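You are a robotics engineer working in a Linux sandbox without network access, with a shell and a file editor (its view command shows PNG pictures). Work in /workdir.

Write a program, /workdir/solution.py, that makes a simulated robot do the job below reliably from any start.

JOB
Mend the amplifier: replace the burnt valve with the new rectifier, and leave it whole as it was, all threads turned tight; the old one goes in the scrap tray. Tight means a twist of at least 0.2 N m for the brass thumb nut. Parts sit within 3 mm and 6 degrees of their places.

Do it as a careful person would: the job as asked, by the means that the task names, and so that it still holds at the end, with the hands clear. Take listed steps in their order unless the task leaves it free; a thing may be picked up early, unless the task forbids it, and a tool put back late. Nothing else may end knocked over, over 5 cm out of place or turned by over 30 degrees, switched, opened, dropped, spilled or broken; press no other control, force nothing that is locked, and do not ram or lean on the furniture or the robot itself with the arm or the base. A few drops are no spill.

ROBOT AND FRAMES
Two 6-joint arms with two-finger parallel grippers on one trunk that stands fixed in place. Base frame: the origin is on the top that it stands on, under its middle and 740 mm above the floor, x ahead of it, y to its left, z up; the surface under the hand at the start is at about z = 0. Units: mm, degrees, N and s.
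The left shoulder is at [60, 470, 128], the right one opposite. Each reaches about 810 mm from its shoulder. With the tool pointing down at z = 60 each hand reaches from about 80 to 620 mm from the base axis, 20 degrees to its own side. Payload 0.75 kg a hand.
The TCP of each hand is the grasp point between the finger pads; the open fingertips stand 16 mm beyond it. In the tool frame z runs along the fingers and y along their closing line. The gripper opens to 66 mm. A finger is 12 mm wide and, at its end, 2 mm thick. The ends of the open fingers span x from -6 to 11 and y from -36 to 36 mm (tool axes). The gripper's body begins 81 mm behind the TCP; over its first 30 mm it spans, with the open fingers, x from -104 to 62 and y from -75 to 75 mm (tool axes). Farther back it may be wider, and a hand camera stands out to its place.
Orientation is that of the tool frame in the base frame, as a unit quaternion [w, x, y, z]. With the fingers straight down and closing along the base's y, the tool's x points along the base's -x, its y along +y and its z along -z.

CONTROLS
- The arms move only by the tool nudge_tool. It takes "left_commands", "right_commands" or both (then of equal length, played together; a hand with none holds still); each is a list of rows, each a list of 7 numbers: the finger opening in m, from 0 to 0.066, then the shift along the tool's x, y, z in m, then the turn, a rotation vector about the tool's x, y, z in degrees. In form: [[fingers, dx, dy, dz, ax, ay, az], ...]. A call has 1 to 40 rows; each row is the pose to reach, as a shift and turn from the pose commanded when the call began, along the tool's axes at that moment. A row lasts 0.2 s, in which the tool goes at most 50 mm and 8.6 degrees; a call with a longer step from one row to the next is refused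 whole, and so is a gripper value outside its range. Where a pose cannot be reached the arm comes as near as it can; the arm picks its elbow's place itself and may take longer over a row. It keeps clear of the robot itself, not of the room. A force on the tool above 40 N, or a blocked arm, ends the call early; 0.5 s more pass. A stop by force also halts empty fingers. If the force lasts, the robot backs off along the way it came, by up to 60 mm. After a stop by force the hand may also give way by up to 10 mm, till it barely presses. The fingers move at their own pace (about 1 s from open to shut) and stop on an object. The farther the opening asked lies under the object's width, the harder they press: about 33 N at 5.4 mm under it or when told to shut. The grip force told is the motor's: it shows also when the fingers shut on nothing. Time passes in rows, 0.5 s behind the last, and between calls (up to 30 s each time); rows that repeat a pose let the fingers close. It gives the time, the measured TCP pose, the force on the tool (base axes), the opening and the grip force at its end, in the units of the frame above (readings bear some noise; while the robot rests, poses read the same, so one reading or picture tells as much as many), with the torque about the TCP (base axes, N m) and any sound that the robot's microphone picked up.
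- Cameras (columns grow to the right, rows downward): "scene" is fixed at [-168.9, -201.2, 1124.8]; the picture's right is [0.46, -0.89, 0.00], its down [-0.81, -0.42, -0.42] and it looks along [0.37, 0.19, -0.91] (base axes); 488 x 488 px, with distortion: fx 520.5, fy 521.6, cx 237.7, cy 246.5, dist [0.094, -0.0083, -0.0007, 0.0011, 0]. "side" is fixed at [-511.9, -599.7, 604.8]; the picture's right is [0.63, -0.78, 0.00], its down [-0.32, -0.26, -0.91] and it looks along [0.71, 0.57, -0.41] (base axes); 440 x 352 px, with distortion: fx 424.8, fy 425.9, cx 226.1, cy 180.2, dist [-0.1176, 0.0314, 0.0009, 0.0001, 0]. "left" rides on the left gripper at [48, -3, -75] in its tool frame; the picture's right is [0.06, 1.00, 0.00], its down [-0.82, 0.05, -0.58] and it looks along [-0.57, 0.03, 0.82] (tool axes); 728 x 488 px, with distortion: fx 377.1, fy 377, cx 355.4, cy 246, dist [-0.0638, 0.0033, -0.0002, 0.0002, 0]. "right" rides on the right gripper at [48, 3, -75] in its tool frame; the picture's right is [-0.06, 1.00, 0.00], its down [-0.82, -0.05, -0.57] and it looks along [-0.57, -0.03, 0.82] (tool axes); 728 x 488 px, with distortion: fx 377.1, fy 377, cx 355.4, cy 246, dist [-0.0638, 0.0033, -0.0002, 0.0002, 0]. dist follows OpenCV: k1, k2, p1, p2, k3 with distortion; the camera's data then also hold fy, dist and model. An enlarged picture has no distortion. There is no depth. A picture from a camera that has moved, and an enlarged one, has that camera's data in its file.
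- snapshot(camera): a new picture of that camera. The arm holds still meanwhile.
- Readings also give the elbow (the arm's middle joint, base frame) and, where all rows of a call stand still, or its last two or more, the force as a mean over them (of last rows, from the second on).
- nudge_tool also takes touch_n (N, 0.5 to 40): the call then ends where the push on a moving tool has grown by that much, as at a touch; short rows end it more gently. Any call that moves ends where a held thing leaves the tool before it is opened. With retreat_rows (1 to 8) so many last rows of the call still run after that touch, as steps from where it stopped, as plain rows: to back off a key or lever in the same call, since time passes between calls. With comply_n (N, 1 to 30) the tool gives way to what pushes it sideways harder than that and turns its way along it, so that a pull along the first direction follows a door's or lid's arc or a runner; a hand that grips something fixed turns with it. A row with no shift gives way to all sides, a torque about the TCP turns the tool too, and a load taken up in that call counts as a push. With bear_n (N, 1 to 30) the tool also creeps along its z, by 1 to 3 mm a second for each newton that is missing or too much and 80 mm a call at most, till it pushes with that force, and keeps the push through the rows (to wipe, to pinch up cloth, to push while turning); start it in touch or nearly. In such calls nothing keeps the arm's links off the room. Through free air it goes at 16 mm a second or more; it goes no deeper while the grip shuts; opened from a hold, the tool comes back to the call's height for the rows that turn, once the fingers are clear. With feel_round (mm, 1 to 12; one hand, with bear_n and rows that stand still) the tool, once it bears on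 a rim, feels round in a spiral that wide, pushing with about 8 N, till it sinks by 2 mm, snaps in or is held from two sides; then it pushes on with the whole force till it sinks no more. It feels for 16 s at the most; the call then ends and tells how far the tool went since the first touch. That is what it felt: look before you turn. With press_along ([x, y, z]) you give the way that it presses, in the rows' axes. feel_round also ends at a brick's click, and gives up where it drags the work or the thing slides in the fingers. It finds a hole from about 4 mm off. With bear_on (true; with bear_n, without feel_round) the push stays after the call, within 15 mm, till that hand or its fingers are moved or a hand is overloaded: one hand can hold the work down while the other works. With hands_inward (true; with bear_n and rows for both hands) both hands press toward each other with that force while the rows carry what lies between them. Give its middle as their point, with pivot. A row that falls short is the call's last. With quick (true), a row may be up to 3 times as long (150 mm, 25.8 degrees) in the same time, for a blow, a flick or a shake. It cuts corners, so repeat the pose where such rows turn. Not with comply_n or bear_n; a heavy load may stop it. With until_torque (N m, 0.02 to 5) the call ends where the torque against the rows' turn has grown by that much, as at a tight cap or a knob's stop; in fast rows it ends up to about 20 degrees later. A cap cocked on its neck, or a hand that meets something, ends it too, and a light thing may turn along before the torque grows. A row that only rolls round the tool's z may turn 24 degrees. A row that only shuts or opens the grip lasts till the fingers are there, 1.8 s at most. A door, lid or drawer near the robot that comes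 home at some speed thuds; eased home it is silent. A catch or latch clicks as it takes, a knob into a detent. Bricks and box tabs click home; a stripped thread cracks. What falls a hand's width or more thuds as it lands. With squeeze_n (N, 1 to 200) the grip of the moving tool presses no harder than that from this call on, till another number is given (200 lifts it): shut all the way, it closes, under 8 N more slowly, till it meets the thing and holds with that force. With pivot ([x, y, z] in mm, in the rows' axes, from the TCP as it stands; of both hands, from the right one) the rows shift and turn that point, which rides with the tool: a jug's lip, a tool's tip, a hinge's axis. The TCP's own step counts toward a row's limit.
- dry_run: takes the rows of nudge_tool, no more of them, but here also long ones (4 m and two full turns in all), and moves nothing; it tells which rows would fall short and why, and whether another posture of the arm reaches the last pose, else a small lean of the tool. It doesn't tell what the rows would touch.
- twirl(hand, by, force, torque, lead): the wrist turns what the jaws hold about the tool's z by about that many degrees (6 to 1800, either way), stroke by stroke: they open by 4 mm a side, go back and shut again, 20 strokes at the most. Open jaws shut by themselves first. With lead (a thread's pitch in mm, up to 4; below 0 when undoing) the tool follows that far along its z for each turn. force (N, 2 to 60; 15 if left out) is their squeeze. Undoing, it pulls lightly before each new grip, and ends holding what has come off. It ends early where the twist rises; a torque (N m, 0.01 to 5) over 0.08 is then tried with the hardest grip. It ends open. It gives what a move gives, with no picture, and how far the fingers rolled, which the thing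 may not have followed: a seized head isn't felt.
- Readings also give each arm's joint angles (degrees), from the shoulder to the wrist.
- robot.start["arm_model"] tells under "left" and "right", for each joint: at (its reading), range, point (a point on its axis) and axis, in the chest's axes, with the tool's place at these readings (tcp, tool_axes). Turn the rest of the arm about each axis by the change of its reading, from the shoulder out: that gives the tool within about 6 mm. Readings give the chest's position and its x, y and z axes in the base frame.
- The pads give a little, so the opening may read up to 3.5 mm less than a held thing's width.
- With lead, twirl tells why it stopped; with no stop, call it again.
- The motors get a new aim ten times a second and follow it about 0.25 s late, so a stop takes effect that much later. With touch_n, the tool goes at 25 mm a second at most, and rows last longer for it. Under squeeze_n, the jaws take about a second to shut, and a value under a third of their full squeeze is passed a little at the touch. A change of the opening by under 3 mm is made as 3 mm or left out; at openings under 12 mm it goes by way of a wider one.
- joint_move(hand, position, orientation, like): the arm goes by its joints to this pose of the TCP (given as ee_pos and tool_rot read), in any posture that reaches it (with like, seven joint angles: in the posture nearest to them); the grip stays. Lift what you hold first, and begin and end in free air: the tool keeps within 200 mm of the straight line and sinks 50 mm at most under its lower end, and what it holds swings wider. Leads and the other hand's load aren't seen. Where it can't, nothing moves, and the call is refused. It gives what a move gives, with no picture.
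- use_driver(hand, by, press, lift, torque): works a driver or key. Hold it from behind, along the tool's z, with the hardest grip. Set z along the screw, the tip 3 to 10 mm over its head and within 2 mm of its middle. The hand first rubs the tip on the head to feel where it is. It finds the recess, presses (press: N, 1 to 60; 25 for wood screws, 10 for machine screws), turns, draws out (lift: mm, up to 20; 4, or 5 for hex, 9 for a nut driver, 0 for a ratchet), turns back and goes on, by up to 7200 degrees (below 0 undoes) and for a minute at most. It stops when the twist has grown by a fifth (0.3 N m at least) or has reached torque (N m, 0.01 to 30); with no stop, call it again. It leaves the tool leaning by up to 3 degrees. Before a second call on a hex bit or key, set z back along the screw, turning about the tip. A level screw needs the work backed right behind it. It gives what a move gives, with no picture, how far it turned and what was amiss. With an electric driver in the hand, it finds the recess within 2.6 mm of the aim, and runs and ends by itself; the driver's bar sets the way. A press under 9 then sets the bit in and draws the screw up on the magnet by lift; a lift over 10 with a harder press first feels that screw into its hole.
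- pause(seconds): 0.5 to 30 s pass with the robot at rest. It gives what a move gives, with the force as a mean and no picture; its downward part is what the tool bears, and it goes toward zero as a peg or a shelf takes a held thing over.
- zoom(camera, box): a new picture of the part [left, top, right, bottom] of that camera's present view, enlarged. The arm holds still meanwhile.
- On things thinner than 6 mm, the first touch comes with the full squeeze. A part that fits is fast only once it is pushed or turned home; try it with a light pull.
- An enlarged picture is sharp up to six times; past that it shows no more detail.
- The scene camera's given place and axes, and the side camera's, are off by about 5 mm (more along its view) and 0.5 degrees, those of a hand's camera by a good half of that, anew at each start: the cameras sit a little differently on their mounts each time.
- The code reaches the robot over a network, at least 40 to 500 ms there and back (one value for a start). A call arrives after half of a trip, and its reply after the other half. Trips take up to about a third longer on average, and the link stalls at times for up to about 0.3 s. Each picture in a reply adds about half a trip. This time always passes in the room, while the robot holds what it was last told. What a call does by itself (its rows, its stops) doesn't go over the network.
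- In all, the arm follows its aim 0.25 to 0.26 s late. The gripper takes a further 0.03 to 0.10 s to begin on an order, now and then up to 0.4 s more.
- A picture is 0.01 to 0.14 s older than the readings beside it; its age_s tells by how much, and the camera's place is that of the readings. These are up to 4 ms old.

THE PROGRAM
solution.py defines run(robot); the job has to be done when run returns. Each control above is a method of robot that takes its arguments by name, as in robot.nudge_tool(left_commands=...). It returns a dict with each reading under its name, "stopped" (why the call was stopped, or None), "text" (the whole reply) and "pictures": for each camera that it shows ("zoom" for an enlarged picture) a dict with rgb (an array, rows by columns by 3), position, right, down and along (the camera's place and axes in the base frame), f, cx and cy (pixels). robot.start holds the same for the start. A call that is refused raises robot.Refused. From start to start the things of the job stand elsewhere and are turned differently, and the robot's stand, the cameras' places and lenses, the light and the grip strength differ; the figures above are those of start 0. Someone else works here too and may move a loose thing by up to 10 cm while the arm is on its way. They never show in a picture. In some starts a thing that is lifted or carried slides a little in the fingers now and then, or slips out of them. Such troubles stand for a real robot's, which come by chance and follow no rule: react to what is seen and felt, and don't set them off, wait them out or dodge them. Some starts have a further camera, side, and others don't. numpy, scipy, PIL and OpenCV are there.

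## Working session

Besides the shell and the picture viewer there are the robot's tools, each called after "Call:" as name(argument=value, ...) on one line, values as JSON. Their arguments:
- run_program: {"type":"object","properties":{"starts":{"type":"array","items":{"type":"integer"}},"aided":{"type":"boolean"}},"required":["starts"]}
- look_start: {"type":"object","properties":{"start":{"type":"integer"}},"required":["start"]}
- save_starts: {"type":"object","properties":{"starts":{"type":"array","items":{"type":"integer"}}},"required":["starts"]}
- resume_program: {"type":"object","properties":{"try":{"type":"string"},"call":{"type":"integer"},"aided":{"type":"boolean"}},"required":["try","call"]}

Start 0 reads:
clock: 0.0
left_ee_pos: [300.0, 471.3, 323.6]
left_tool_rot: [-0.009, 0.0, 1.0, 0.0]
left_force: [-0.3, -0.4, -0.3]
left_ft_torque: [0.0, 0.0, 0.01]
left_grip_width: 66.1
left_gripper_force: 0.0
left_joint angles: [-0.3, -19.1, 0.0, 91.1, 0.0, 109.0, -0.4]
left_elbow: [18.1, 470.0, 430.9]
right_ee_pos: [288.5, -303.9, 359.7]
right_tool_rot: [-0.004, 0.0, 1.0, -0.004]
right_force: [0.1, -0.2, 1.0]
right_ft_torque: [-0.04, 0.01, 0.02]
right_grip_width: 66.1
right_gripper_force: 0.1
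right_joint angles: [36.1, -8.8, 0.0, 74.1, -0.1, 115.5, 36.0]
right_elbow: [69.8, -462.2, 434.1]
chest position: [0.1, 0.1, 127.9]
chest axes: [[1.0, 0.0004, 0.0], [-0.0004, 1.0, 0.0], [0.0, 0.0, 1.0]]
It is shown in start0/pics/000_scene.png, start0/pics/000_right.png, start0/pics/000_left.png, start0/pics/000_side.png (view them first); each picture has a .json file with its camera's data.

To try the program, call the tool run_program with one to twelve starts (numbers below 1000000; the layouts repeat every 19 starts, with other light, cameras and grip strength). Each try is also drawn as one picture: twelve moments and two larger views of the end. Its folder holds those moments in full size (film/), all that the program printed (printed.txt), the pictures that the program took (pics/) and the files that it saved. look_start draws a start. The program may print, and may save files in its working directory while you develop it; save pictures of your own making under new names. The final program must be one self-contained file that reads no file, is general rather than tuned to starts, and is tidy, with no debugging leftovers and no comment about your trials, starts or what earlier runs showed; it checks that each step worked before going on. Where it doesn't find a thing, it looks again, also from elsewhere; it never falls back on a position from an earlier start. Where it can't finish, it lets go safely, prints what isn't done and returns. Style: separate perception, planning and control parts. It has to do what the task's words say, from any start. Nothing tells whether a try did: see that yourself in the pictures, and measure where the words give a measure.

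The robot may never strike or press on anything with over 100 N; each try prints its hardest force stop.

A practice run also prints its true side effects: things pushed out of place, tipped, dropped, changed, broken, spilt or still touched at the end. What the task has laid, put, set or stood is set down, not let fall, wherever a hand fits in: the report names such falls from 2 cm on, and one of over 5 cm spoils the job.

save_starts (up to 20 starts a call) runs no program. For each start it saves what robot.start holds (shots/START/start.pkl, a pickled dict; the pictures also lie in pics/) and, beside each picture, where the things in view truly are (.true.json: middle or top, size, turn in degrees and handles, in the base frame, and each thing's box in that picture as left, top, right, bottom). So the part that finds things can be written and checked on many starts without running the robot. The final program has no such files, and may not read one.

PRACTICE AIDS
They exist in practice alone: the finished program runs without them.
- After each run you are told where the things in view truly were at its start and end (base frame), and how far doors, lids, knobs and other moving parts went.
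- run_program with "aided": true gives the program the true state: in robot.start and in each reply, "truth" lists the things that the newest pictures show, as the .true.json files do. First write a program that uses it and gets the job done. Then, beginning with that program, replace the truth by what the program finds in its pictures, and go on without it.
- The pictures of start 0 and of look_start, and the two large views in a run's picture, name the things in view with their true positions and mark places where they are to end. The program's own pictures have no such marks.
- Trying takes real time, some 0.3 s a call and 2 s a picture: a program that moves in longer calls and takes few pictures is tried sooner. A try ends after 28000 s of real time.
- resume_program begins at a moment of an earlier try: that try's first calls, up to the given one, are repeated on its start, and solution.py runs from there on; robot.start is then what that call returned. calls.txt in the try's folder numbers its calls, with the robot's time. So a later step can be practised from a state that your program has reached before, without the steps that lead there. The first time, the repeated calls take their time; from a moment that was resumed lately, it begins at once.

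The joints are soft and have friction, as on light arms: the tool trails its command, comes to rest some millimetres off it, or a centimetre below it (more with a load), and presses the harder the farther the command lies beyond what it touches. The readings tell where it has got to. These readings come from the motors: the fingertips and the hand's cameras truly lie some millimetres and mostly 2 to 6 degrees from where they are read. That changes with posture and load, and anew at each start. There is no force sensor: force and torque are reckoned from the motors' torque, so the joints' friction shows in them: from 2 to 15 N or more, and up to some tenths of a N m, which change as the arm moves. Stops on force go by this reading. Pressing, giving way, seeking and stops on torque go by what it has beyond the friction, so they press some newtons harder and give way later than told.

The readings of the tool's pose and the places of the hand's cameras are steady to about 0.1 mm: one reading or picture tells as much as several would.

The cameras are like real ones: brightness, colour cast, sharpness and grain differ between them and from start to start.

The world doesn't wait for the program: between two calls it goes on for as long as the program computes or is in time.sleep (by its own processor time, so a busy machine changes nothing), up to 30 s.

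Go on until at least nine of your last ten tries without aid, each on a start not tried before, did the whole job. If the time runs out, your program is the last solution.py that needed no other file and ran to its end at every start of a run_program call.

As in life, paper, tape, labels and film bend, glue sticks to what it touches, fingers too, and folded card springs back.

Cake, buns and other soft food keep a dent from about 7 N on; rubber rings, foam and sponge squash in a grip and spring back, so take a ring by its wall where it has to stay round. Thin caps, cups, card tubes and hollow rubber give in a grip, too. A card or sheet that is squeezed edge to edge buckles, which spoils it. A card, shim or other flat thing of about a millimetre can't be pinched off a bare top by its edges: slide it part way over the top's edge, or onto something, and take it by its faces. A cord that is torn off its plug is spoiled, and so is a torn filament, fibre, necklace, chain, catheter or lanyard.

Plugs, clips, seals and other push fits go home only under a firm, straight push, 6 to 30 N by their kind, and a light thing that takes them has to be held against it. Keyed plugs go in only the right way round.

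```bash
cd /workdir; ls -laR . | head -60; cat start0/pics/*.json
```

```text
.:
total 16
drwxr-xr-x  4 agent agent 4096 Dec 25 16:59 .
drwxr-xr-x 22 root  root  4096 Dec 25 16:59 ..
drwxr-xr-x  2 agent agent 4096 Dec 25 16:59 pics
drwxr-xr-x  3 agent agent 4096 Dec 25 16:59 start0

./pics:
total 8
drwxr-xr-x 2 agent agent 4096 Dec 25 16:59 .
drwxr-xr-x 4 agent agent 4096 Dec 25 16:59 ..

./start0:
total 12
drwxr-xr-x 3 agent agent 4096 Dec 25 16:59 .
drwxr-xr-x 4 agent agent 4096 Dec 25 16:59 ..
drwxr-xr-x 2 agent agent 4096 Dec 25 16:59 pics

./start0/pics:
total 1420
drwxr-xr-x 2 agent agent   4096 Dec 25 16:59 .
drwxr-xr-x 3 agent agent   4096 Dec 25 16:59 ..
-rw-r--r-- 1 agent agent    273 Jan  1  1970 000_left.json
-rw-r--r-- 1 agent agent 361815 Jan  1  1970 000_left.png
-rw-r--r-- 1 agent agent    277 Jan  1  1970 000_right.json
-rw-r--r-- 1 agent agent 489557 Jan  1  1970 000_right.png
-rw-r--r-- 1 agent agent    274 Jan  1  1970 000_scene.json
-rw-r--r-- 1 agent agent 346801 Jan  1  1970 000_scene.png
-rw-r--r-- 1 agent agent    274 Jan  1  1970 000_side.json
-rw-r--r-- 1 agent agent 224196 Jan  1  1970 000_side.png
{"position": [253.4, 468.9, 399.6], "right": [-0.0592, 0.9982, 0.0001], "down": [0.8269, 0.049, 0.5602], "along": [0.5592, 0.0333, -0.8283], "f": 377.1, "cx": 355.4, "cy": 246.0, "fy": 377.0, "dist": [-0.0638, 0.0033, -0.0002, 0.0002, 0], "model": "radial", "age_s": 0.035}{"position": [241.6, -300.6, 434.9], "right": [0.0598, 0.9981, -0.0102], "down": [0.8225, -0.0435, 0.5672], "along": [0.5656, -0.0423, -0.8235], "f": 377.1, "cx": 355.4, "cy": 246.0, "fy": 377.0, "dist": [-0.0638, 0.0033, -0.0002, 0.0002, 0], "model": "radial", "age_s": 0.026}{"position": [-168.9, -201.2, 1124.8], "right": [0.462, -0.8869, 0.0], "down": [-0.8052, -0.4195, -0.4191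], "along": [0.3717, 0.1936, -0.9079], "f": 520.5, "cx": 237.7, "cy": 246.5, "fy": 521.6, "dist": [0.094, -0.0083, -0.0007, 0.0011, 0], "model": "radial", "age_s": 0.07}{"position": [-511.9, -599.7, 604.8], "right": [0.629, -0.7774, 0.0], "down": [-0.3192, -0.2583, -0.9118], "along": [0.7088, 0.5735, -0.4106], "f": 424.8, "cx": 226.1, "cy": 180.2, "fy": 425.9, "dist": [-0.1176, 0.0314, 0.0009, 0.0001, 0], "model": "radial", "age_s": 0.118}
```

View /workdir/start0/pics/000_scene.png

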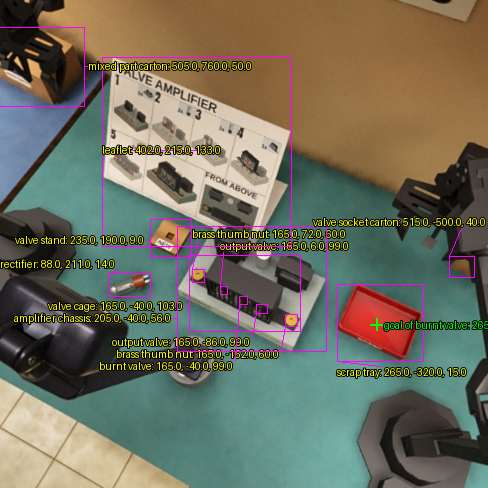

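View /workdir/start0/pics/000_right.png

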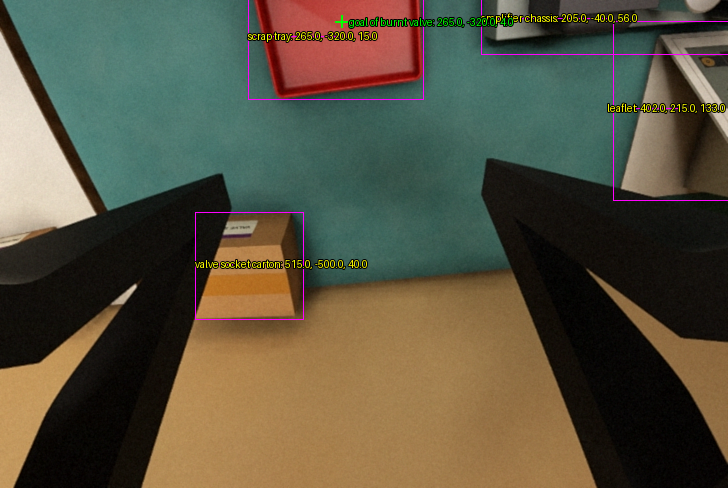

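View /workdir/start0/pics/000_left.png

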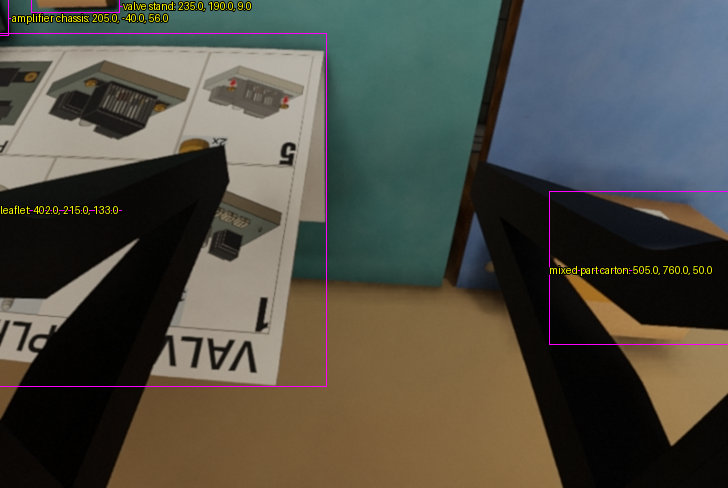

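View /workdir/start0/pics/000_side.png

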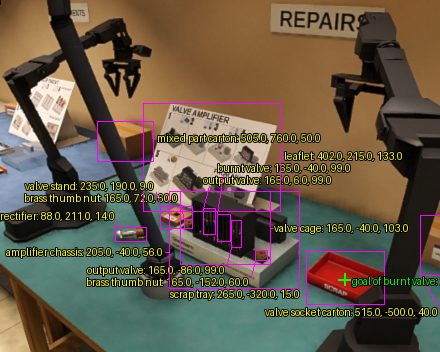

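Call:
save_starts(starts=[0,1,2,3,4,5,6,7,8,9,10,11,12,13,14,15,16,17,18])

```text
shots/0: start.pkl, pics/000_scene.true.json, pics/000_right.true.json, pics/000_left.true.json, pics/000_side.true.json
shots/1: start.pkl, pics/000_scene.true.json, pics/000_right.true.json, pics/000_left.true.json, pics/000_side.true.json
shots/2: start.pkl, pics/000_scene.true.json, pics/000_right.true.json, pics/000_left.true.json, pics/000_side.true.json
shots/3: start.pkl, pics/000_scene.true.json, pics/000_right.true.json, pics/000_left.true.json, pics/000_side.true.json
shots/4: start.pkl, pics/000_scene.true.json, pics/000_right.true.json, pics/000_left.true.json, pics/000_side.true.json
shots/5: start.pkl, pics/000_scene.true.json, pics/000_right.true.json, pics/000_left.true.json, pics/000_side.true.json
shots/6: start.pkl, pics/000_scene.true.json, pics/000_right.true.json, pics/000_left.true.json, pics/000_side.true.json
shots/7: start.pkl, pics/000_scene.true.json, pics/000_right.true.json, pics/000_left.true.json, pics/000_side.true.json
shots/8: start.pkl, pics/000_scene.true.json, pics/000_right.true.json, pics/000_left.true.json, pics/000_side.true.json
shots/9: start.pkl, pics/000_scene.true.json, pics/000_right.true.json, pics/000_left.true.json, pics/000_side.true.json
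shots/10: start.pkl, pics/000_scene.true.json, pics/000_right.true.json, pics/000_left.true.json, pics/000_side.true.json
shots/11: start.pkl, pics/000_scene.true.json, pics/000_right.true.json, pics/000_left.true.json, pics/000_side.true.json
shots/12: start.pkl, pics/000_scene.true.json, pics/000_right.true.json, pics/000_left.true.json, pics/000_side.true.json
shots/13: start.pkl, pics/000_scene.true.json, pics/000_right.true.json, pics/000_left.true.json, pics/000_side.true.json
shots/14: start.pkl, pics/000_scene.true.json, pics/000_right.true.json, pics/000_left.true.json, pics/000_side.true.json
shots/15: start.pkl, pics/000_scene.true.json, pics/000_right.true.json, pics/000_left.true.json, pics/000_side.true.json
shots/16: start.pkl, pics/000_scene.true.json, pics/000_right.true.json, pics/000_left.true.json, pics/000_side.true.json
shots/17: start.pkl, pics/000_scene.true.json, pics/000_right.true.json, pics/000_left.true.json, pics/000_side.true.json
shots/18: start.pkl, pics/000_scene.true.json, pics/000_right.true.json, pics/000_left.true.json, pics/000_side.true.json
```

```bash
cd /workdir; ls -R shots/0; cat shots/0/pics/000_scene.true.json; python3 -c "
import pickle
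s=pickle.load(open('shots/0/start.pkl','rb'))
for k,v in s.items():
    if k=='pictures':
        for c,p in v.items(): print(c,{a:(b if a!='rgb' else b.shape) for a,b in p.items()})
    else: print(k,v)
"; nproc; free -g; python3 -c "import cv2, scipy, numpy; print(cv2.__version__, scipy.__version__, numpy.__version__)"; python3 --version; pip list 2>/dev/null
```

```text
shots/0:
pics
start.pkl

shots/0/pics:
000_left.json
000_left.png
000_left.true.json
000_right.json
000_right.png
000_right.true.json
000_scene.json
000_scene.png
000_scene.true.json
000_side.json
000_side.png
000_side.true.json
{"time_s": 0.0, "things": [{"name": "valve cage", "centre": [165.0, -40.0, 103.0], "size": [254.0, 54.0, 106.0], "yaw": -90.0, "tilt": 0, "foot_top_z": [50.0, 156.0], "box": [189, 255, 300, 331]}, {"name": "output valve", "centre": [165.0, 6.0, 99.0], "size": [30.0, 30.0, 94.0], "yaw": -90.0, "tilt": 0, "foot_top_z": [52.0, 146.0], "box": [220, 286, 227, 294]}, {"name": "output valve", "centre": [165.0, -86.0, 99.0], "size": [30.0, 30.0, 94.0], "yaw": -90.0, "tilt": 0, "foot_top_z": [52.0, 146.0], "box": [256, 304, 267, 313]}, {"name": "rectifier", "centre": [88.0, 211.0, 14.0], "size": [30.0, 30.0, 94.0], "yaw": -136.0, "tilt": 93, "foot_top_z": [-8.0, 37.0], "box": [109, 273, 150, 296]}, {"name": "brass thumb nut", "centre": [165.0, 72.0, 60.0], "size": [26.0, 26.0, 13.0], "yaw": -90.0, "tilt": 0, "foot_top_z": [53.0, 66.0], "box": [192, 269, 204, 282]}, {"name": "brass thumb nut", "centre": [165.0, -152.0, 60.0], "size": [26.0, 26.0, 13.0], "yaw": -90.0, "tilt": 0, "foot_top_z": [53.0, 66.0], "box": [285, 314, 297, 326]}, {"name": "burnt valve", "centre": [165.0, -40.0, 99.0], "size": [30.0, 30.0, 94.0], "yaw": -90.0, "tilt": 0, "foot_top_z": [52.0, 146.0], "box": [239, 296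, 247, 304]}, {"name": "amp scrap", "top": [265.0, -320.0, 4.0], "size": [144.0, 104.0], "yaw": -90.0}, {"name": "scrap tray", "centre": [265.0, -320.0, 15.0], "size": [150.0, 110.0, 30.0], "yaw": -90.0, "tilt": 0, "foot_top_z": [0.0, 30.0], "box": [337, 284, 423, 361]}, {"name": "leaflet", "centre": [402.0, 215.0, 133.0], "size": [420.0, 193.0, 265.0], "yaw": -90.0, "tilt": 0, "foot_top_z": [0.0, 265.0], "box": [102, 57, 291, 246]}, {"name": "amplifier chassis", "centre": [205.0, -40.0, 56.0], "size": [280.0, 170.0, 112.0], "yaw": -90.0, "tilt": 0, "foot_top_z": [0.0, 112.0], "box": [177, 226, 326, 351]}, {"name": "valve stand", "centre": [235.0, 190.0, 9.0], "size": [70.0, 70.0, 18.0], "yaw": -90.0, "tilt": 0, "foot_top_z": [0.0, 18.0], "box": [150, 219, 191, 257]}, {"name": "valve socket carton", "centre": [515.0, -500.0, 40.0], "size": [160.0, 110.0, 80.0], "yaw": -94.0, "tilt": 0, "foot_top_z": [0.0, 80.0], "box": [449, 256, 474, 277]}, {"name": "mixed part carton", "centre": [505.0, 760.0, 50.0], "size": [200.0, 130.0, 100.0], "yaw": -93.0, "tilt": 0, "foot_top_z": [0.0, 100.0], "box": [-18, 27, 84, 106]}]}stopped None
text clock: 0.0
left_ee_pos: [300.0, 471.3, 323.6]
left_tool_rot: [-0.009, 0.0, 1.0, 0.0]
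left_force: [-0.3, -0.4, -0.3]
left_ft_torque: [0.0, 0.0, 0.01]
left_grip_width: 66.1
left_gripper_force: 0.0
left_joint angles: [-0.3, -19.1, 0.0, 91.1, 0.0, 109.0, -0.4]
left_elbow: [18.1, 470.0, 430.9]
right_ee_pos: [288.5, -303.9, 359.7]
right_tool_rot: [-0.004, 0.0, 1.0, -0.004]
right_force: [0.1, -0.2, 1.0]
right_ft_torque: [-0.04, 0.01, 0.02]
right_grip_width: 66.1
right_gripper_force: 0.1
right_joint angles: [36.1, -8.8, 0.0, 74.1, -0.1, 115.5, 36.0]
right_elbow: [69.8, -462.2, 434.1]
chest position: [0.1, 0.1, 127.9]
chest axes: [[1.0, 0.0004, 0.0], [-0.0004, 1.0, 0.0], [0.0, 0.0, 1.0]]
clock 0.0
left_ee_pos [300.0, 471.3, 323.6]
left_tool_rot [-0.009, 0.0, 1.0, 0.0]
left_force [-0.3, -0.4, -0.3]
left_ft_torque [0.0, 0.0, 0.01]
left_grip_width 66.1
left_gripper_force 0.0
left_joint angles [-0.3, -19.1, 0.0, 91.1, 0.0, 109.0, -0.4]
left_elbow [18.1, 470.0, 430.9]
right_ee_pos [288.5, -303.9, 359.7]
right_tool_rot [-0.004, 0.0, 1.0, -0.004]
right_force [0.1, -0.2, 1.0]
right_ft_torque [-0.04, 0.01, 0.02]
right_grip_width 66.1
right_gripper_force 0.1
right_joint angles [36.1, -8.8, 0.0, 74.1, -0.1, 115.5, 36.0]
right_elbow [69.8, -462.2, 434.1]
chest position [0.1, 0.1, 127.9]
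chest axes [[1.0, 0.0004, 0.0], [-0.0004, 1.0, 0.0], [0.0, 0.0, 1.0]]
scene {'position': array([-168.9, -201.2, 1124.8]), 'right': array([ 0.462 , -0.8869,  0.    ]), 'down': array([-0.8052, -0.4195, -0.4191]), 'along': array([ 0.3717,  0.1936, -0.9079]), 'f': 520.5, 'cx': 237.7, 'cy': 246.5, 'fy': 521.6, 'dist': array([ 0.094 , -0.0083, -0.0007,  0.0011,  0.    ]), 'model': 'radial', 'age_s': 0.07, 'rgb': (488, 488, 3)}
right {'position': array([ 241.6, -300.6,  434.9]), 'right': array([ 0.0598,  0.9981, -0.0102]), 'down': array([ 0.8225, -0.0435,  0.5672]), 'along': array([ 0.5656, -0.0423, -0.8235]), 'f': 377.1, 'cx': 355.4, 'cy': 246.0, 'fy': 377.0, 'dist': array([-0.0638,  0.0033, -0.0002,  0.0002,  0.    ]), 'model': 'radial', 'age_s': 0.026, 'rgb': (488, 728, 3)}
left {'position': array([253.4, 468.9, 399.6]), 'right': array([-5.920e-02,  9.982e-01,  1.000e-04]), 'down': array([0.8269, 0.049 , 0.5602]), 'along': array([ 0.5592,  0.0333, -0.8283]), 'f': 377.1, 'cx': 355.4, 'cy': 246.0, 'fy': 377.0, 'dist': array([-0.0638,  0.0033, -0.0002,  0.0002,  0.    ]), 'model': 'radial', 'age_s': 0.035, 'rgb': (488, 728, 3)}
side {'position': array([-511.9, -599.7,  604.8]), 'right': array([ 0.629 , -0.7774,  0.    ]), 'down': array([-0.3192, -0.2583, -0.9118]), 'along': array([ 0.7088,  0.5735, -0.4106]), 'f': 424.8, 'cx': 226.1, 'cy': 180.2, 'fy': 425.9, 'dist': array([-1.176e-01,  3.140e-02,  9.000e-04,  1.000e-04,  0.000e+00]), 'model': 'radial', 'age_s': 0.118, 'rgb': (352, 440, 3)}
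arm_model {'left': {'at': [-0.32, -19.07, 0.0, 91.11, 0.01, 108.98, -0.38], 'range': [[-175.0, 175.0], [-104.0, 70.0], [0.0, 0.0], [2.0, 178.0], [-175.0, 175.0], [-105.0, 126.0], [-175.0, 175.0]], 'point': [[60.0, 470.0, -48.0], [60.0, 470.0, 0.0], [60.0, 470.0, 0.0], [18.3, 469.8, 303.0], [208.5, 470.8, 364.7], [303.6, 471.3, 395.5], [301.8, 471.3, 290.8]], 'axis': [[0.0, 0.0, -1.0], [-0.0055, 1.0, 0.0], [0.0, 0.0, 0.0], [-0.0055, 1.0, 0.0], [-0.9513, -0.0052, -0.3084], [-0.0054, 1.0, -0.0002], [0.0178, 0.0003, 0.9998]], 'slides': [False, False, False, False, False, False, False], 'tcp': [300.1, 471.3, 195.8], 'tool_axes': [[-0.9999, 0.0003, 0.0171], [0.0003, 1.0, -0.0003], [-0.0171, -0.0003, -0.9999]]}, 'right': {'at': [36.08, -8.85, 0.0, 74.07, -0.1, 115.54, 35.96], 'range': [[-175.0, 175.0], [-104.0, 70.0], [0.0, 0.0], [2.0, 178.0], [-175.0, 175.0], [-105.0, 126.0], [-175.0, 175.0]], 'point': [[60.0, -470.0, -48.0], [60.0, -470.0, 0.0], [60.0, -470.0, 0.0], [70.3, -462.5, 305.6], [217.0, -355.6, 389.4], [290.4, -302.1, 431.3], [289.4, -303.1, 326.6]], 'axis': [[0.0, 0.0, 1.0], [-0.5889, 0.8082, 0.0], [0.0, 0.0, 0.0], [-0.5889, 0.8082, 0.0], [0.7338, 0.5347, 0.4191], [-0.5883, 0.8086, -0.0016], [-0.0098, -0.0091, -0.9999]], 'slides': [False, False, False, False, False, False, False], 'tcp': [288.5, -303.9, 231.6], 'tool_axes': [[-1.0, -0.0005, 0.009], [-0.0005, 1.0, -0.0091], [-0.009, -0.0091, -0.9999]]}}
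2
               total        used        free      shared  buff/cache   available
Mem:               3           0           3           0           0           3
Swap:              0           0           0
4.12.0 1.16.1 2.3.5
Python 3.13.15
```

```bash
cd /workdir; python3 -c "
import json,pickle
for s in range(19):
    t=json.load(open(f'shots/{s}/pics/000_scene.true.json'))
    st=pickle.load(open(f'shots/{s}/start.pkl','rb'))
    print('--',s, list(st['pictures']), st['pictures']['scene']['position'], st['left_ee_pos'], st['right_ee_pos'], st['chest position'], st['chest axes'][0])
    for o in sorted(t['things'],key=lambda o:o['name']):
        if 'centre' in o: print('   ',o['name'],o['centre'],o['size'],o['yaw'],o['tilt'])
"
mkdir -p w; python3 -c "
import cv2, numpy as np
ims=[cv2.imread(f'shots/{s}/pics/000_scene.png') for s in range(19)]
print([i.shape for i in ims])
ims=[cv2.resize(i,(488,488)) for i in ims]
ims.append(ims[0]*0)
cv2.imwrite('w/m1.png',np.vstack([np.hstack(ims[i*3:i*3+3]) for i in range(3)]))
cv2.imwrite('w/m2.png',np.vstack([np.hstack(ims[9+i*3:9+i*3+3]) for i in range(3)]))
"
```

```text
-- 0 ['scene', 'right', 'left', 'side'] [-168.9 -201.2 1124.8] [300.0, 471.3, 323.6] [288.5, -303.9, 359.7] [0.1, 0.1, 127.9] [1.0, 0.0004, 0.0]
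    amplifier chassis [205.0, -40.0, 56.0] [280.0, 170.0, 112.0] -90.0 0
    brass thumb nut [165.0, 72.0, 60.0] [26.0, 26.0, 13.0] -90.0 0
    brass thumb nut [165.0, -152.0, 60.0] [26.0, 26.0, 13.0] -90.0 0
    burnt valve [165.0, -40.0, 99.0] [30.0, 30.0, 94.0] -90.0 0
    leaflet [402.0, 215.0, 133.0] [420.0, 193.0, 265.0] -90.0 0
    mixed part carton [505.0, 760.0, 50.0] [200.0, 130.0, 100.0] -93.0 0
    output valve [165.0, 6.0, 99.0] [30.0, 30.0, 94.0] -90.0 0
    output valve [165.0, -86.0, 99.0] [30.0, 30.0, 94.0] -90.0 0
    rectifier [88.0, 211.0, 14.0] [30.0, 30.0, 94.0] -136.0 93
    scrap tray [265.0, -320.0, 15.0] [150.0, 110.0, 30.0] -90.0 0
    valve cage [165.0, -40.0, 103.0] [254.0, 54.0, 106.0] -90.0 0
    valve socket carton [515.0, -500.0, 40.0] [160.0, 110.0, 80.0] -94.0 0
    valve stand [235.0, 190.0, 9.0] [70.0, 70.0, 18.0] -90.0 0
-- 1 ['scene', 'right', 'left', 'side'] [-211.   -83.4 1484.9] [301.9, 185.1, 304.6] [275.3, -85.4, 303.5] [0.0, -0.2, 127.9] [1.0, 0.0004, 0.0]
    amplifier chassis [155.0, 60.0, 56.0] [280.0, 170.0, 112.0] -90.0 0
    brass thumb nut [115.0, 172.0, 60.0] [26.0, 26.0, 13.0] -90.0 0
    brass thumb nut [115.0, -52.0, 60.0] [26.0, 26.0, 13.0] -90.0 0
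    burnt valve [115.0, 60.0, 99.0] [30.0, 30.0, 94.0] -90.0 0
    leaflet [367.0, 414.0, 133.0] [420.0, 193.0, 265.0] -87.0 0
    output valve [115.0, 14.0, 99.0] [30.0, 30.0, 94.0] -90.0 0
    rectifier [-26.0, 171.0, 14.0] [30.0, 30.0, 94.0] 85.0 93
    scrap tray [215.0, -220.0, 15.0] [150.0, 110.0, 30.0] -90.0 0
    valve cage [115.0, 60.0, 103.0] [254.0, 54.0, 106.0] -90.0 0
    valve socket carton [465.0, -400.0, 40.0] [160.0, 110.0, 80.0] -94.0 0
    valve stand [185.0, 290.0, 9.0] [70.0, 70.0, 18.0] -90.0 0
-- 2 ['scene', 'right', 'left', 'side'] [-157.4 -216.1 1071.4] [276.3, 85.1, 303.3] [305.7, -176.8, 304.7] [-0.1, 0.1, 128.1] [1.0, 0.0004, 0.0]
    amplifier chassis [155.0, 10.0, 56.0] [280.0, 170.0, 112.0] -90.0 0
    brass thumb nut [115.0, 122.0, 60.0] [26.0, 26.0, 13.0] -90.0 0
    brass thumb nut [115.0, -102.0, 60.0] [26.0, 26.0, 13.0] -90.0 0
    burnt valve [115.0, 10.0, 99.0] [30.0, 30.0, 94.0] -90.0 0
    leaflet [396.0, 244.0, 133.0] [420.0, 193.0, 265.0] -86.0 0
    output valve [115.0, 56.0, 99.0] [30.0, 30.0, 94.0] -90.0 0
    output valve [115.0, -36.0, 99.0] [30.0, 30.0, 94.0] -90.0 0
    rectifier [100.0, 218.0, 14.0] [30.0, 30.0, 94.0] 23.0 93
    scrap tray [215.0, -270.0, 15.0] [150.0, 110.0, 30.0] -90.0 0
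    valve cage [115.0, 10.0, 103.0] [254.0, 54.0, 106.0] -90.0 0
    valve socket carton [465.0, -450.0, 40.0] [160.0, 110.0, 80.0] -94.0 0
    valve stand [185.0, 240.0, 9.0] [70.0, 70.0, 18.0] -90.0 0
-- 3 ['scene', 'right', 'left', 'side'] [-359.1 -436.9  816.1] [287.7, 207.3, 305.0] [282.5, -56.9, 303.4] [-0.1, 0.1, 127.9] [1.0, 0.0, 0.0]
    amplifier chassis [205.0, 60.0, 56.0] [280.0, 170.0, 112.0] -90.0 0
    brass thumb nut [165.0, 172.0, 60.0] [26.0, 26.0, 13.0] -90.0 0
    brass thumb nut [165.0, -52.0, 60.0] [26.0, 26.0, 13.0] -90.0 0
    burnt valve [165.0, 60.0, 99.0] [30.0, 30.0, 94.0] -90.0 0
    leaflet [449.0, 383.0, 133.0] [420.0, 193.0, 265.0] -99.0 0
    output valve [165.0, 106.0, 99.0] [30.0, 30.0, 94.0] -90.0 0
    output valve [165.0, 14.0, 99.0] [30.0, 30.0, 94.0] -90.0 0
    rectifier [235.0, 391.0, 14.0] [30.0, 30.0, 94.0] -64.0 93
    scrap tray [265.0, -220.0, 15.0] [150.0, 110.0, 30.0] -90.0 0
    valve cage [165.0, 60.0, 103.0] [254.0, 54.0, 106.0] -90.0 0
    valve stand [235.0, 290.0, 9.0] [70.0, 70.0, 18.0] -90.0 0
-- 4 ['scene', 'right', 'left', 'side'] [-234.2 -177.5 1113. ] [300.4, 469.0, 334.8] [278.3, -313.3, 340.2] [0.1, 0.1, 128.0] [1.0, 0.0004, 0.0]
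    amplifier chassis [155.0, -40.0, 56.0] [280.0, 170.0, 112.0] -90.0 0
    brass thumb nut [115.0, 72.0, 60.0] [26.0, 26.0, 13.0] -90.0 0
    brass thumb nut [115.0, -152.0, 60.0] [26.0, 26.0, 13.0] -90.0 0
    burnt valve [115.0, -40.0, 99.0] [30.0, 30.0, 94.0] -90.0 0
    leaflet [409.0, 341.0, 133.0] [420.0, 193.0, 265.0] -88.0 0
    mixed part carton [455.0, 760.0, 50.0] [200.0, 130.0, 100.0] -93.0 0
    output valve [115.0, 6.0, 99.0] [30.0, 30.0, 94.0] -90.0 0
    output valve [115.0, -86.0, 99.0] [30.0, 30.0, 94.0] -90.0 0
    rectifier [203.0, 299.0, 14.0] [30.0, 30.0, 94.0] 16.0 93
    scrap tray [215.0, -320.0, 15.0] [150.0, 110.0, 30.0] -90.0 0
    valve cage [115.0, -40.0, 103.0] [254.0, 54.0, 106.0] -90.0 0
    valve socket carton [465.0, -500.0, 40.0] [160.0, 110.0, 80.0] -94.0 0
    valve stand [185.0, 190.0, 9.0] [70.0, 70.0, 18.0] -90.0 0
-- 5 ['scene', 'right', 'left', 'side'] [ 110.8  305.6 1117.5] [259.5, 128.7, 304.2] [281.7, -59.1, 303.4] [-0.0, 0.0, 128.0] [1.0, 0.0, 0.0]
    amplifier chassis [205.0, 60.0, 56.0] [280.0, 170.0, 112.0] -90.0 0
    brass thumb nut [165.0, 172.0, 60.0] [26.0, 26.0, 13.0] -90.0 0
    brass thumb nut [165.0, -52.0, 60.0] [26.0, 26.0, 13.0] -90.0 0
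    burnt valve [165.0, 60.0, 99.0] [30.0, 30.0, 94.0] -90.0 0
    leaflet [477.0, 304.0, 133.0] [420.0, 193.0, 265.0] -89.0 0
    output valve [165.0, 106.0, 99.0] [30.0, 30.0, 94.0] -90.0 0
    output valve [165.0, 14.0, 99.0] [30.0, 30.0, 94.0] -90.0 0
    rectifier [313.0, 274.0, 14.0] [30.0, 30.0, 94.0] 163.0 93
    scrap tray [265.0, -220.0, 15.0] [150.0, 110.0, 30.0] -90.0 0
    valve cage [165.0, 60.0, 103.0] [254.0, 54.0, 106.0] -90.0 0
    valve stand [235.0, 290.0, 9.0] [70.0, 70.0, 18.0] -90.0 0
-- 6 ['scene', 'right', 'left', 'side'] [  69.7  136.6 1160. ] [292.2, 200.5, 304.8] [277.3, -78.0, 303.1] [0.3, 0.1, 128.1] [1.0, 0.0004, 0.0]
    amplifier chassis [205.0, 60.0, 56.0] [280.0, 170.0, 112.0] -90.0 0
    brass thumb nut [165.0, 172.0, 60.0] [26.0, 26.0, 13.0] -90.0 0
    brass thumb nut [165.0, -52.0, 60.0] [26.0, 26.0, 13.0] -90.0 0
    burnt valve [165.0, 60.0, 99.0] [30.0, 30.0, 94.0] -90.0 0
    leaflet [430.0, 337.0, 133.0] [420.0, 193.0, 265.0] -94.0 0
    output valve [165.0, 106.0, 99.0] [30.0, 30.0, 94.0] -90.0 0
    output valve [165.0, 14.0, 99.0] [30.0, 30.0, 94.0] -90.0 0
    rectifier [237.0, 391.0, 14.0] [30.0, 30.0, 94.0] -158.0 93
    scrap tray [265.0, -220.0, 15.0] [150.0, 110.0, 30.0] -90.0 0
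    valve cage [165.0, 60.0, 103.0] [254.0, 54.0, 106.0] -90.0 0
    valve stand [235.0, 290.0, 9.0] [70.0, 70.0, 18.0] -90.0 0
-- 7 ['scene', 'right', 'left', 'side'] [ -95.8   87.9 1109.4] [308.1, 175.3, 333.1] [272.9, -97.4, 303.4] [0.1, 0.2, 128.0] [1.0, 0.0004, 0.0]
    amplifier chassis [255.0, 60.0, 56.0] [280.0, 170.0, 112.0] -90.0 0
    brass thumb nut [215.0, 172.0, 60.0] [26.0, 26.0, 13.0] -90.0 0
    brass thumb nut [215.0, -52.0, 60.0] [26.0, 26.0, 13.0] -90.0 0
    burnt valve [215.0, 60.0, 99.0] [30.0, 30.0, 94.0] -90.0 0
    leaflet [504.0, 351.0, 133.0] [420.0, 193.0, 265.0] -84.0 0
    output valve [215.0, 106.0, 99.0] [30.0, 30.0, 94.0] -90.0 0
    output valve [215.0, 14.0, 99.0] [30.0, 30.0, 94.0] -90.0 0
    rectifier [193.0, 401.0, 14.0] [30.0, 30.0, 94.0] 97.0 93
    scrap tray [315.0, -220.0, 15.0] [150.0, 110.0, 30.0] -90.0 0
    valve cage [215.0, 60.0, 103.0] [254.0, 54.0, 106.0] -90.0 0
    valve stand [285.0, 290.0, 9.0] [70.0, 70.0, 18.0] -90.0 0
-- 8 ['scene', 'right', 'left', 'side'] [-167.9    9.4 1150.2] [298.2, 191.8, 335.9] [284.0, -53.3, 298.5] [-0.1, -0.1, 128.1] [1.0, 0.0, 0.0]
    amplifier chassis [155.0, 60.0, 56.0] [280.0, 170.0, 112.0] -90.0 0
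    brass thumb nut [115.0, 172.0, 60.0] [26.0, 26.0, 13.0] -90.0 0
    brass thumb nut [115.0, -52.0, 60.0] [26.0, 26.0, 13.0] -90.0 0
    burnt valve [115.0, 60.0, 99.0] [30.0, 30.0, 94.0] -90.0 0
    leaflet [408.0, 432.0, 133.0] [420.0, 193.0, 265.0] -89.0 0
    output valve [115.0, 106.0, 99.0] [30.0, 30.0, 94.0] -90.0 0
    output valve [115.0, 14.0, 99.0] [30.0, 30.0, 94.0] -90.0 0
    rectifier [45.0, 248.0, 14.0] [30.0, 30.0, 94.0] 55.0 93
    scrap tray [215.0, -220.0, 15.0] [150.0, 110.0, 30.0] -90.0 0
    valve cage [115.0, 60.0, 103.0] [254.0, 54.0, 106.0] -90.0 0
    valve stand [185.0, 290.0, 9.0] [70.0, 70.0, 18.0] -90.0 0
-- 9 ['scene', 'right', 'left', 'side'] [  33.9   86.8 1185.7] [294.2, 197.2, 304.8] [279.5, -69.9, 303.1] [0.2, -0.1, 128.0] [1.0, 0.0, 0.0]
    amplifier chassis [155.0, 60.0, 56.0] [280.0, 170.0, 112.0] -90.0 0
    brass thumb nut [115.0, 172.0, 60.0] [26.0, 26.0, 13.0] -90.0 0
    brass thumb nut [115.0, -52.0, 60.0] [26.0, 26.0, 13.0] -90.0 0
    burnt valve [115.0, 60.0, 99.0] [30.0, 30.0, 94.0] -90.0 0
    leaflet [416.0, 406.0, 133.0] [420.0, 193.0, 265.0] -90.0 0
    output valve [115.0, 106.0, 99.0] [30.0, 30.0, 94.0] -90.0 0
    output valve [115.0, 14.0, 99.0] [30.0, 30.0, 94.0] -90.0 0
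    rectifier [274.0, 307.0, 14.0] [30.0, 30.0, 94.0] -24.0 93
    scrap tray [215.0, -220.0, 15.0] [150.0, 110.0, 30.0] -90.0 0
    valve cage [115.0, 60.0, 103.0] [254.0, 54.0, 106.0] -90.0 0
    valve stand [185.0, 290.0, 9.0] [70.0, 70.0, 18.0] -90.0 0
-- 10 ['scene', 'right', 'left', 'side'] [-104.3   13.1  638.8] [283.8, 212.0, 304.9] [300.3, -470.1, 323.9] [-0.1, -0.0, 128.0] [1.0, 0.0, 0.0]
    amplifier chassis [155.0, 60.0, 56.0] [280.0, 170.0, 112.0] -90.0 0
    brass thumb nut [115.0, 172.0, 60.0] [26.0, 26.0, 13.0] -90.0 0
    brass thumb nut [115.0, -52.0, 60.0] [26.0, 26.0, 13.0] -90.0 0
    burnt valve [115.0, 60.0, 99.0] [30.0, 30.0, 94.0] -90.0 0
    leaflet [361.0, 439.0, 133.0] [420.0, 193.0, 265.0] -97.0 0
    output valve [115.0, 106.0, 99.0] [30.0, 30.0, 94.0] -90.0 0
    output valve [115.0, 14.0, 99.0] [30.0, 30.0, 94.0] -90.0 0
    packing slip carton [460.0, -730.0, 25.0] [160.0, 120.0, 50.0] -86.0 0
    rectifier [42.0, 273.0, 14.0] [30.0, 30.0, 94.0] 138.0 93
    scrap tray [215.0, -220.0, 15.0] [150.0, 110.0, 30.0] -90.0 0
    valve cage [115.0, 60.0, 103.0] [254.0, 54.0, 106.0] -90.0 0
    valve socket carton [465.0, -400.0, 40.0] [160.0, 110.0, 80.0] -94.0 0
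    valve stand [185.0, 290.0, 9.0] [70.0, 70.0, 18.0] -90.0 0
-- 11 ['scene', 'right', 'left', 'side'] [-384.1  932.8 1215.1] [300.1, 189.0, 304.4] [300.4, -470.2, 324.0] [-0.1, 0.2, 128.0] [1.0, 0.0, 0.0]
    amplifier chassis [155.0, 60.0, 56.0] [280.0, 170.0, 112.0] -90.0 0
    brass thumb nut [115.0, 172.0, 60.0] [26.0, 26.0, 13.0] -90.0 0
    burnt valve [115.0, 60.0, 99.0] [30.0, 30.0, 94.0] -90.0 0
    leaflet [405.0, 438.0, 133.0] [420.0, 193.0, 265.0] -92.0 0
    packing slip carton [460.0, -730.0, 25.0] [160.0, 120.0, 50.0] -86.0 0
    rectifier [98.0, 314.0, 14.0] [30.0, 30.0, 94.0] -5.0 93
    scrap tray [215.0, -220.0, 15.0] [150.0, 110.0, 30.0] -90.0 0
    valve cage [115.0, 60.0, 103.0] [254.0, 54.0, 106.0] -90.0 0
    valve socket carton [465.0, -400.0, 40.0] [160.0, 110.0, 80.0] -94.0 0
    valve stand [185.0, 290.0, 9.0] [70.0, 70.0, 18.0] -90.0 0
-- 12 ['scene', 'right', 'left', 'side'] [ -60.   103.7 1162.2] [297.4, 192.9, 304.4] [273.8, -90.2, 303.1] [0.0, -0.1, 128.0] [1.0, 0.0, 0.0]
    amplifier chassis [155.0, 60.0, 56.0] [280.0, 170.0, 112.0] -90.0 0
    brass thumb nut [115.0, 172.0, 60.0] [26.0, 26.0, 13.0] -90.0 0
    brass thumb nut [115.0, -52.0, 60.0] [26.0, 26.0, 13.0] -90.0 0
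    burnt valve [115.0, 60.0, 99.0] [30.0, 30.0, 94.0] -90.0 0
    leaflet [379.0, 367.0, 133.0] [420.0, 193.0, 265.0] -94.0 0
    output valve [115.0, 14.0, 99.0] [30.0, 30.0, 94.0] -90.0 0
    rectifier [-11.0, 246.0, 14.0] [30.0, 30.0, 94.0] -175.0 93
    scrap tray [215.0, -220.0, 15.0] [150.0, 110.0, 30.0] -90.0 0
    valve cage [115.0, 60.0, 103.0] [254.0, 54.0, 106.0] -90.0 0
    valve stand [185.0, 290.0, 9.0] [70.0, 70.0, 18.0] -90.0 0
-- 13 ['scene', 'right', 'left', 'side'] [-151.5  158.1 1106.5] [284.0, 211.9, 304.7] [274.9, -84.0, 303.5] [0.0, -0.0, 128.1] [1.0, 0.0004, 0.0]
    amplifier chassis [155.0, 60.0, 56.0] [280.0, 170.0, 112.0] -90.0 0
    brass thumb nut [115.0, 172.0, 60.0] [26.0, 26.0, 13.0] -90.0 0
    brass thumb nut [115.0, -52.0, 60.0] [26.0, 26.0, 13.0] -90.0 0
    burnt valve [115.0, 60.0, 99.0] [30.0, 30.0, 94.0] -90.0 0
    leaflet [395.0, 290.0, 133.0] [420.0, 193.0, 265.0] -91.0 0
    output valve [115.0, 106.0, 99.0] [30.0, 30.0, 94.0] -90.0 0
    output valve [115.0, 14.0, 99.0] [30.0, 30.0, 94.0] -90.0 0
    rectifier [87.0, 309.0, 14.0] [30.0, 30.0, 94.0] -47.0 93
    scrap tray [215.0, -220.0, 15.0] [150.0, 110.0, 30.0] -90.0 0
    valve cage [115.0, 60.0, 103.0] [254.0, 54.0, 106.0] -90.0 0
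    valve stand [185.0, 290.0, 9.0] [70.0, 70.0, 18.0] -90.0 0
-- 14 ['scene', 'right', 'left', 'side'] [ -18.7 -123.6 1133.3] [396.7, 469.9, 299.8] [302.8, -183.5, 304.5] [0.0, 0.1, 127.9] [1.0, 0.0, 0.0]
    amplifier chassis [155.0, 10.0, 56.0] [280.0, 170.0, 112.0] -90.0 0
    brass thumb nut [115.0, 122.0, 60.0] [26.0, 26.0, 13.0] -90.0 0
    brass thumb nut [115.0, -102.0, 60.0] [26.0, 26.0, 13.0] -90.0 0
    burnt valve [115.0, 10.0, 99.0] [30.0, 30.0, 94.0] -90.0 0
    leaflet [395.0, 260.0, 133.0] [420.0, 193.0, 265.0] -93.0 0
    mixed part carton [455.0, 810.0, 50.0] [200.0, 130.0, 100.0] -93.0 0
    output valve [115.0, 56.0, 99.0] [30.0, 30.0, 94.0] -90.0 0
    rectifier [215.0, 190.0, 15.0] [30.0, 30.0, 94.0] 94.0 92
    scrap tray [215.0, -270.0, 15.0] [150.0, 110.0, 30.0] -90.0 0
    valve cage [115.0, 10.0, 103.0] [254.0, 54.0, 106.0] -90.0 0
    valve socket carton [465.0, -450.0, 40.0] [160.0, 110.0, 80.0] -94.0 0
    valve stand [185.0, 240.0, 9.0] [70.0, 70.0, 18.0] -90.0 0
-- 15 ['scene', 'right', 'left', 'side'] [ -36.8  152.9 1157.1] [312.5, 166.8, 304.4] [278.0, -76.3, 303.7] [-0.1, 0.0, 127.9] [1.0, 0.0004, 0.0]
    amplifier chassis [255.0, 60.0, 56.0] [280.0, 170.0, 112.0] -90.0 0
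    brass thumb nut [215.0, 172.0, 60.0] [26.0, 26.0, 13.0] -90.0 0
    brass thumb nut [215.0, -52.0, 60.0] [26.0, 26.0, 13.0] -90.0 0
    burnt valve [215.0, 60.0, 99.0] [30.0, 30.0, 94.0] -90.0 0
    leaflet [502.0, 389.0, 133.0] [420.0, 193.0, 265.0] -96.0 0
    output valve [215.0, 106.0, 99.0] [30.0, 30.0, 94.0] -90.0 0
    rectifier [163.0, 347.0, 14.0] [30.0, 30.0, 94.0] -49.0 93
    scrap tray [315.0, -220.0, 15.0] [150.0, 110.0, 30.0] -90.0 0
    valve cage [215.0, 60.0, 103.0] [254.0, 54.0, 106.0] -90.0 0
    valve stand [285.0, 290.0, 9.0] [70.0, 70.0, 18.0] -90.0 0
-- 16 ['scene', 'right', 'left', 'side'] [-165.5  165.6 1154.5] [277.9, 220.4, 304.7] [300.2, -470.3, 324.0] [-0.0, 0.1, 127.7] [1.0, 0.0, 0.0]
    amplifier chassis [155.0, 60.0, 56.0] [280.0, 170.0, 112.0] -90.0 0
    brass thumb nut [115.0, 172.0, 60.0] [26.0, 26.0, 13.0] -90.0 0
    brass thumb nut [115.0, -52.0, 60.0] [26.0, 26.0, 13.0] -90.0 0
    leaflet [411.0, 299.0, 133.0] [420.0, 193.0, 265.0] -86.0 0
    packing slip carton [460.0, -730.0, 25.0] [160.0, 120.0, 50.0] -86.0 0
    rectifier [246.0, 369.0, 14.0] [30.0, 30.0, 94.0] -169.0 92
    scrap tray [215.0, -220.0, 15.0] [150.0, 110.0, 30.0] -90.0 0
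    valve cage [115.0, 60.0, 103.0] [254.0, 54.0, 106.0] -90.0 0
    valve socket carton [465.0, -400.0, 40.0] [160.0, 110.0, 80.0] -94.0 0
    valve stand [185.0, 290.0, 9.0] [70.0, 70.0, 18.0] -90.0 0
-- 17 ['scene', 'right', 'left', 'side'] [-738.8  986.8  777.1] [288.5, 205.6, 305.2] [300.6, -469.4, 324.3] [-0.2, 0.1, 128.1] [1.0, 0.0, 0.0]
    amplifier chassis [155.0, 60.0, 56.0] [280.0, 170.0, 112.0] -90.0 0
    brass thumb nut [115.0, 172.0, 60.0] [26.0, 26.0, 13.0] -90.0 0
    brass thumb nut [115.0, -52.0, 60.0] [26.0, 26.0, 13.0] -90.0 0
    burnt valve [115.0, 60.0, 99.0] [30.0, 30.0, 94.0] -90.0 0
    leaflet [387.0, 406.0, 133.0] [420.0, 193.0, 265.0] -86.0 0
    output valve [115.0, 106.0, 99.0] [30.0, 30.0, 94.0] -90.0 0
    output valve [115.0, 14.0, 99.0] [30.0, 30.0, 94.0] -90.0 0
    packing slip carton [460.0, -730.0, 25.0] [160.0, 120.0, 50.0] -86.0 0
    rectifier [-10.0, 142.0, 14.0] [30.0, 30.0, 94.0] -133.0 93
    scrap tray [215.0, -220.0, 15.0] [150.0, 110.0, 30.0] -90.0 0
    valve cage [115.0, 60.0, 103.0] [254.0, 54.0, 106.0] -90.0 0
    valve socket carton [465.0, -400.0, 40.0] [160.0, 110.0, 80.0] -94.0 0
    valve stand [185.0, 290.0, 9.0] [70.0, 70.0, 18.0] -90.0 0
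-- 18 ['scene', 'right', 'left', 'side'] [-176.4   67.9 1132.3] [305.2, 180.0, 304.2] [300.4, -470.4, 324.0] [0.0, 0.1, 128.1] [1.0, 0.0, 0.0]
    amplifier chassis [155.0, 60.0, 56.0] [280.0, 170.0, 112.0] -90.0 0
    brass thumb nut [115.0, 172.0, 60.0] [26.0, 26.0, 13.0] -90.0 0
    brass thumb nut [115.0, -52.0, 60.0] [26.0, 26.0, 13.0] -90.0 0
    burnt valve [115.0, 60.0, 99.0] [30.0, 30.0, 94.0] -90.0 0
    leaflet [378.0, 237.0, 133.0] [420.0, 193.0, 265.0] -88.0 0
    output valve [115.0, 106.0, 99.0] [30.0, 30.0, 94.0] -90.0 0
    output valve [115.0, 14.0, 99.0] [30.0, 30.0, 94.0] -90.0 0
    packing slip carton [460.0, -730.0, 25.0] [160.0, 120.0, 50.0] -86.0 0
    rectifier [99.0, 238.0, 14.0] [30.0, 30.0, 94.0] 92.0 93
    scrap tray [215.0, -220.0, 15.0] [150.0, 110.0, 30.0] -90.0 0
    valve cage [115.0, 60.0, 103.0] [254.0, 54.0, 106.0] -90.0 0
    valve socket carton [465.0, -400.0, 40.0] [160.0, 110.0, 80.0] -94.0 0
    valve stand [185.0, 290.0, 9.0] [70.0, 70.0, 18.0] -90.0 0
[(488, 488, 3), (488, 488, 3), (488, 488, 3), (488, 488, 3), (488, 488, 3), (488, 488, 3), (488, 488, 3), (488, 488, 3), (488, 488, 3), (488, 488, 3), (488, 488, 3), (488, 488, 3), (488, 488, 3), (488, 488, 3), (488, 488, 3), (488, 488, 3), (488, 488, 3), (488, 488, 3), (488, 488, 3)]
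```

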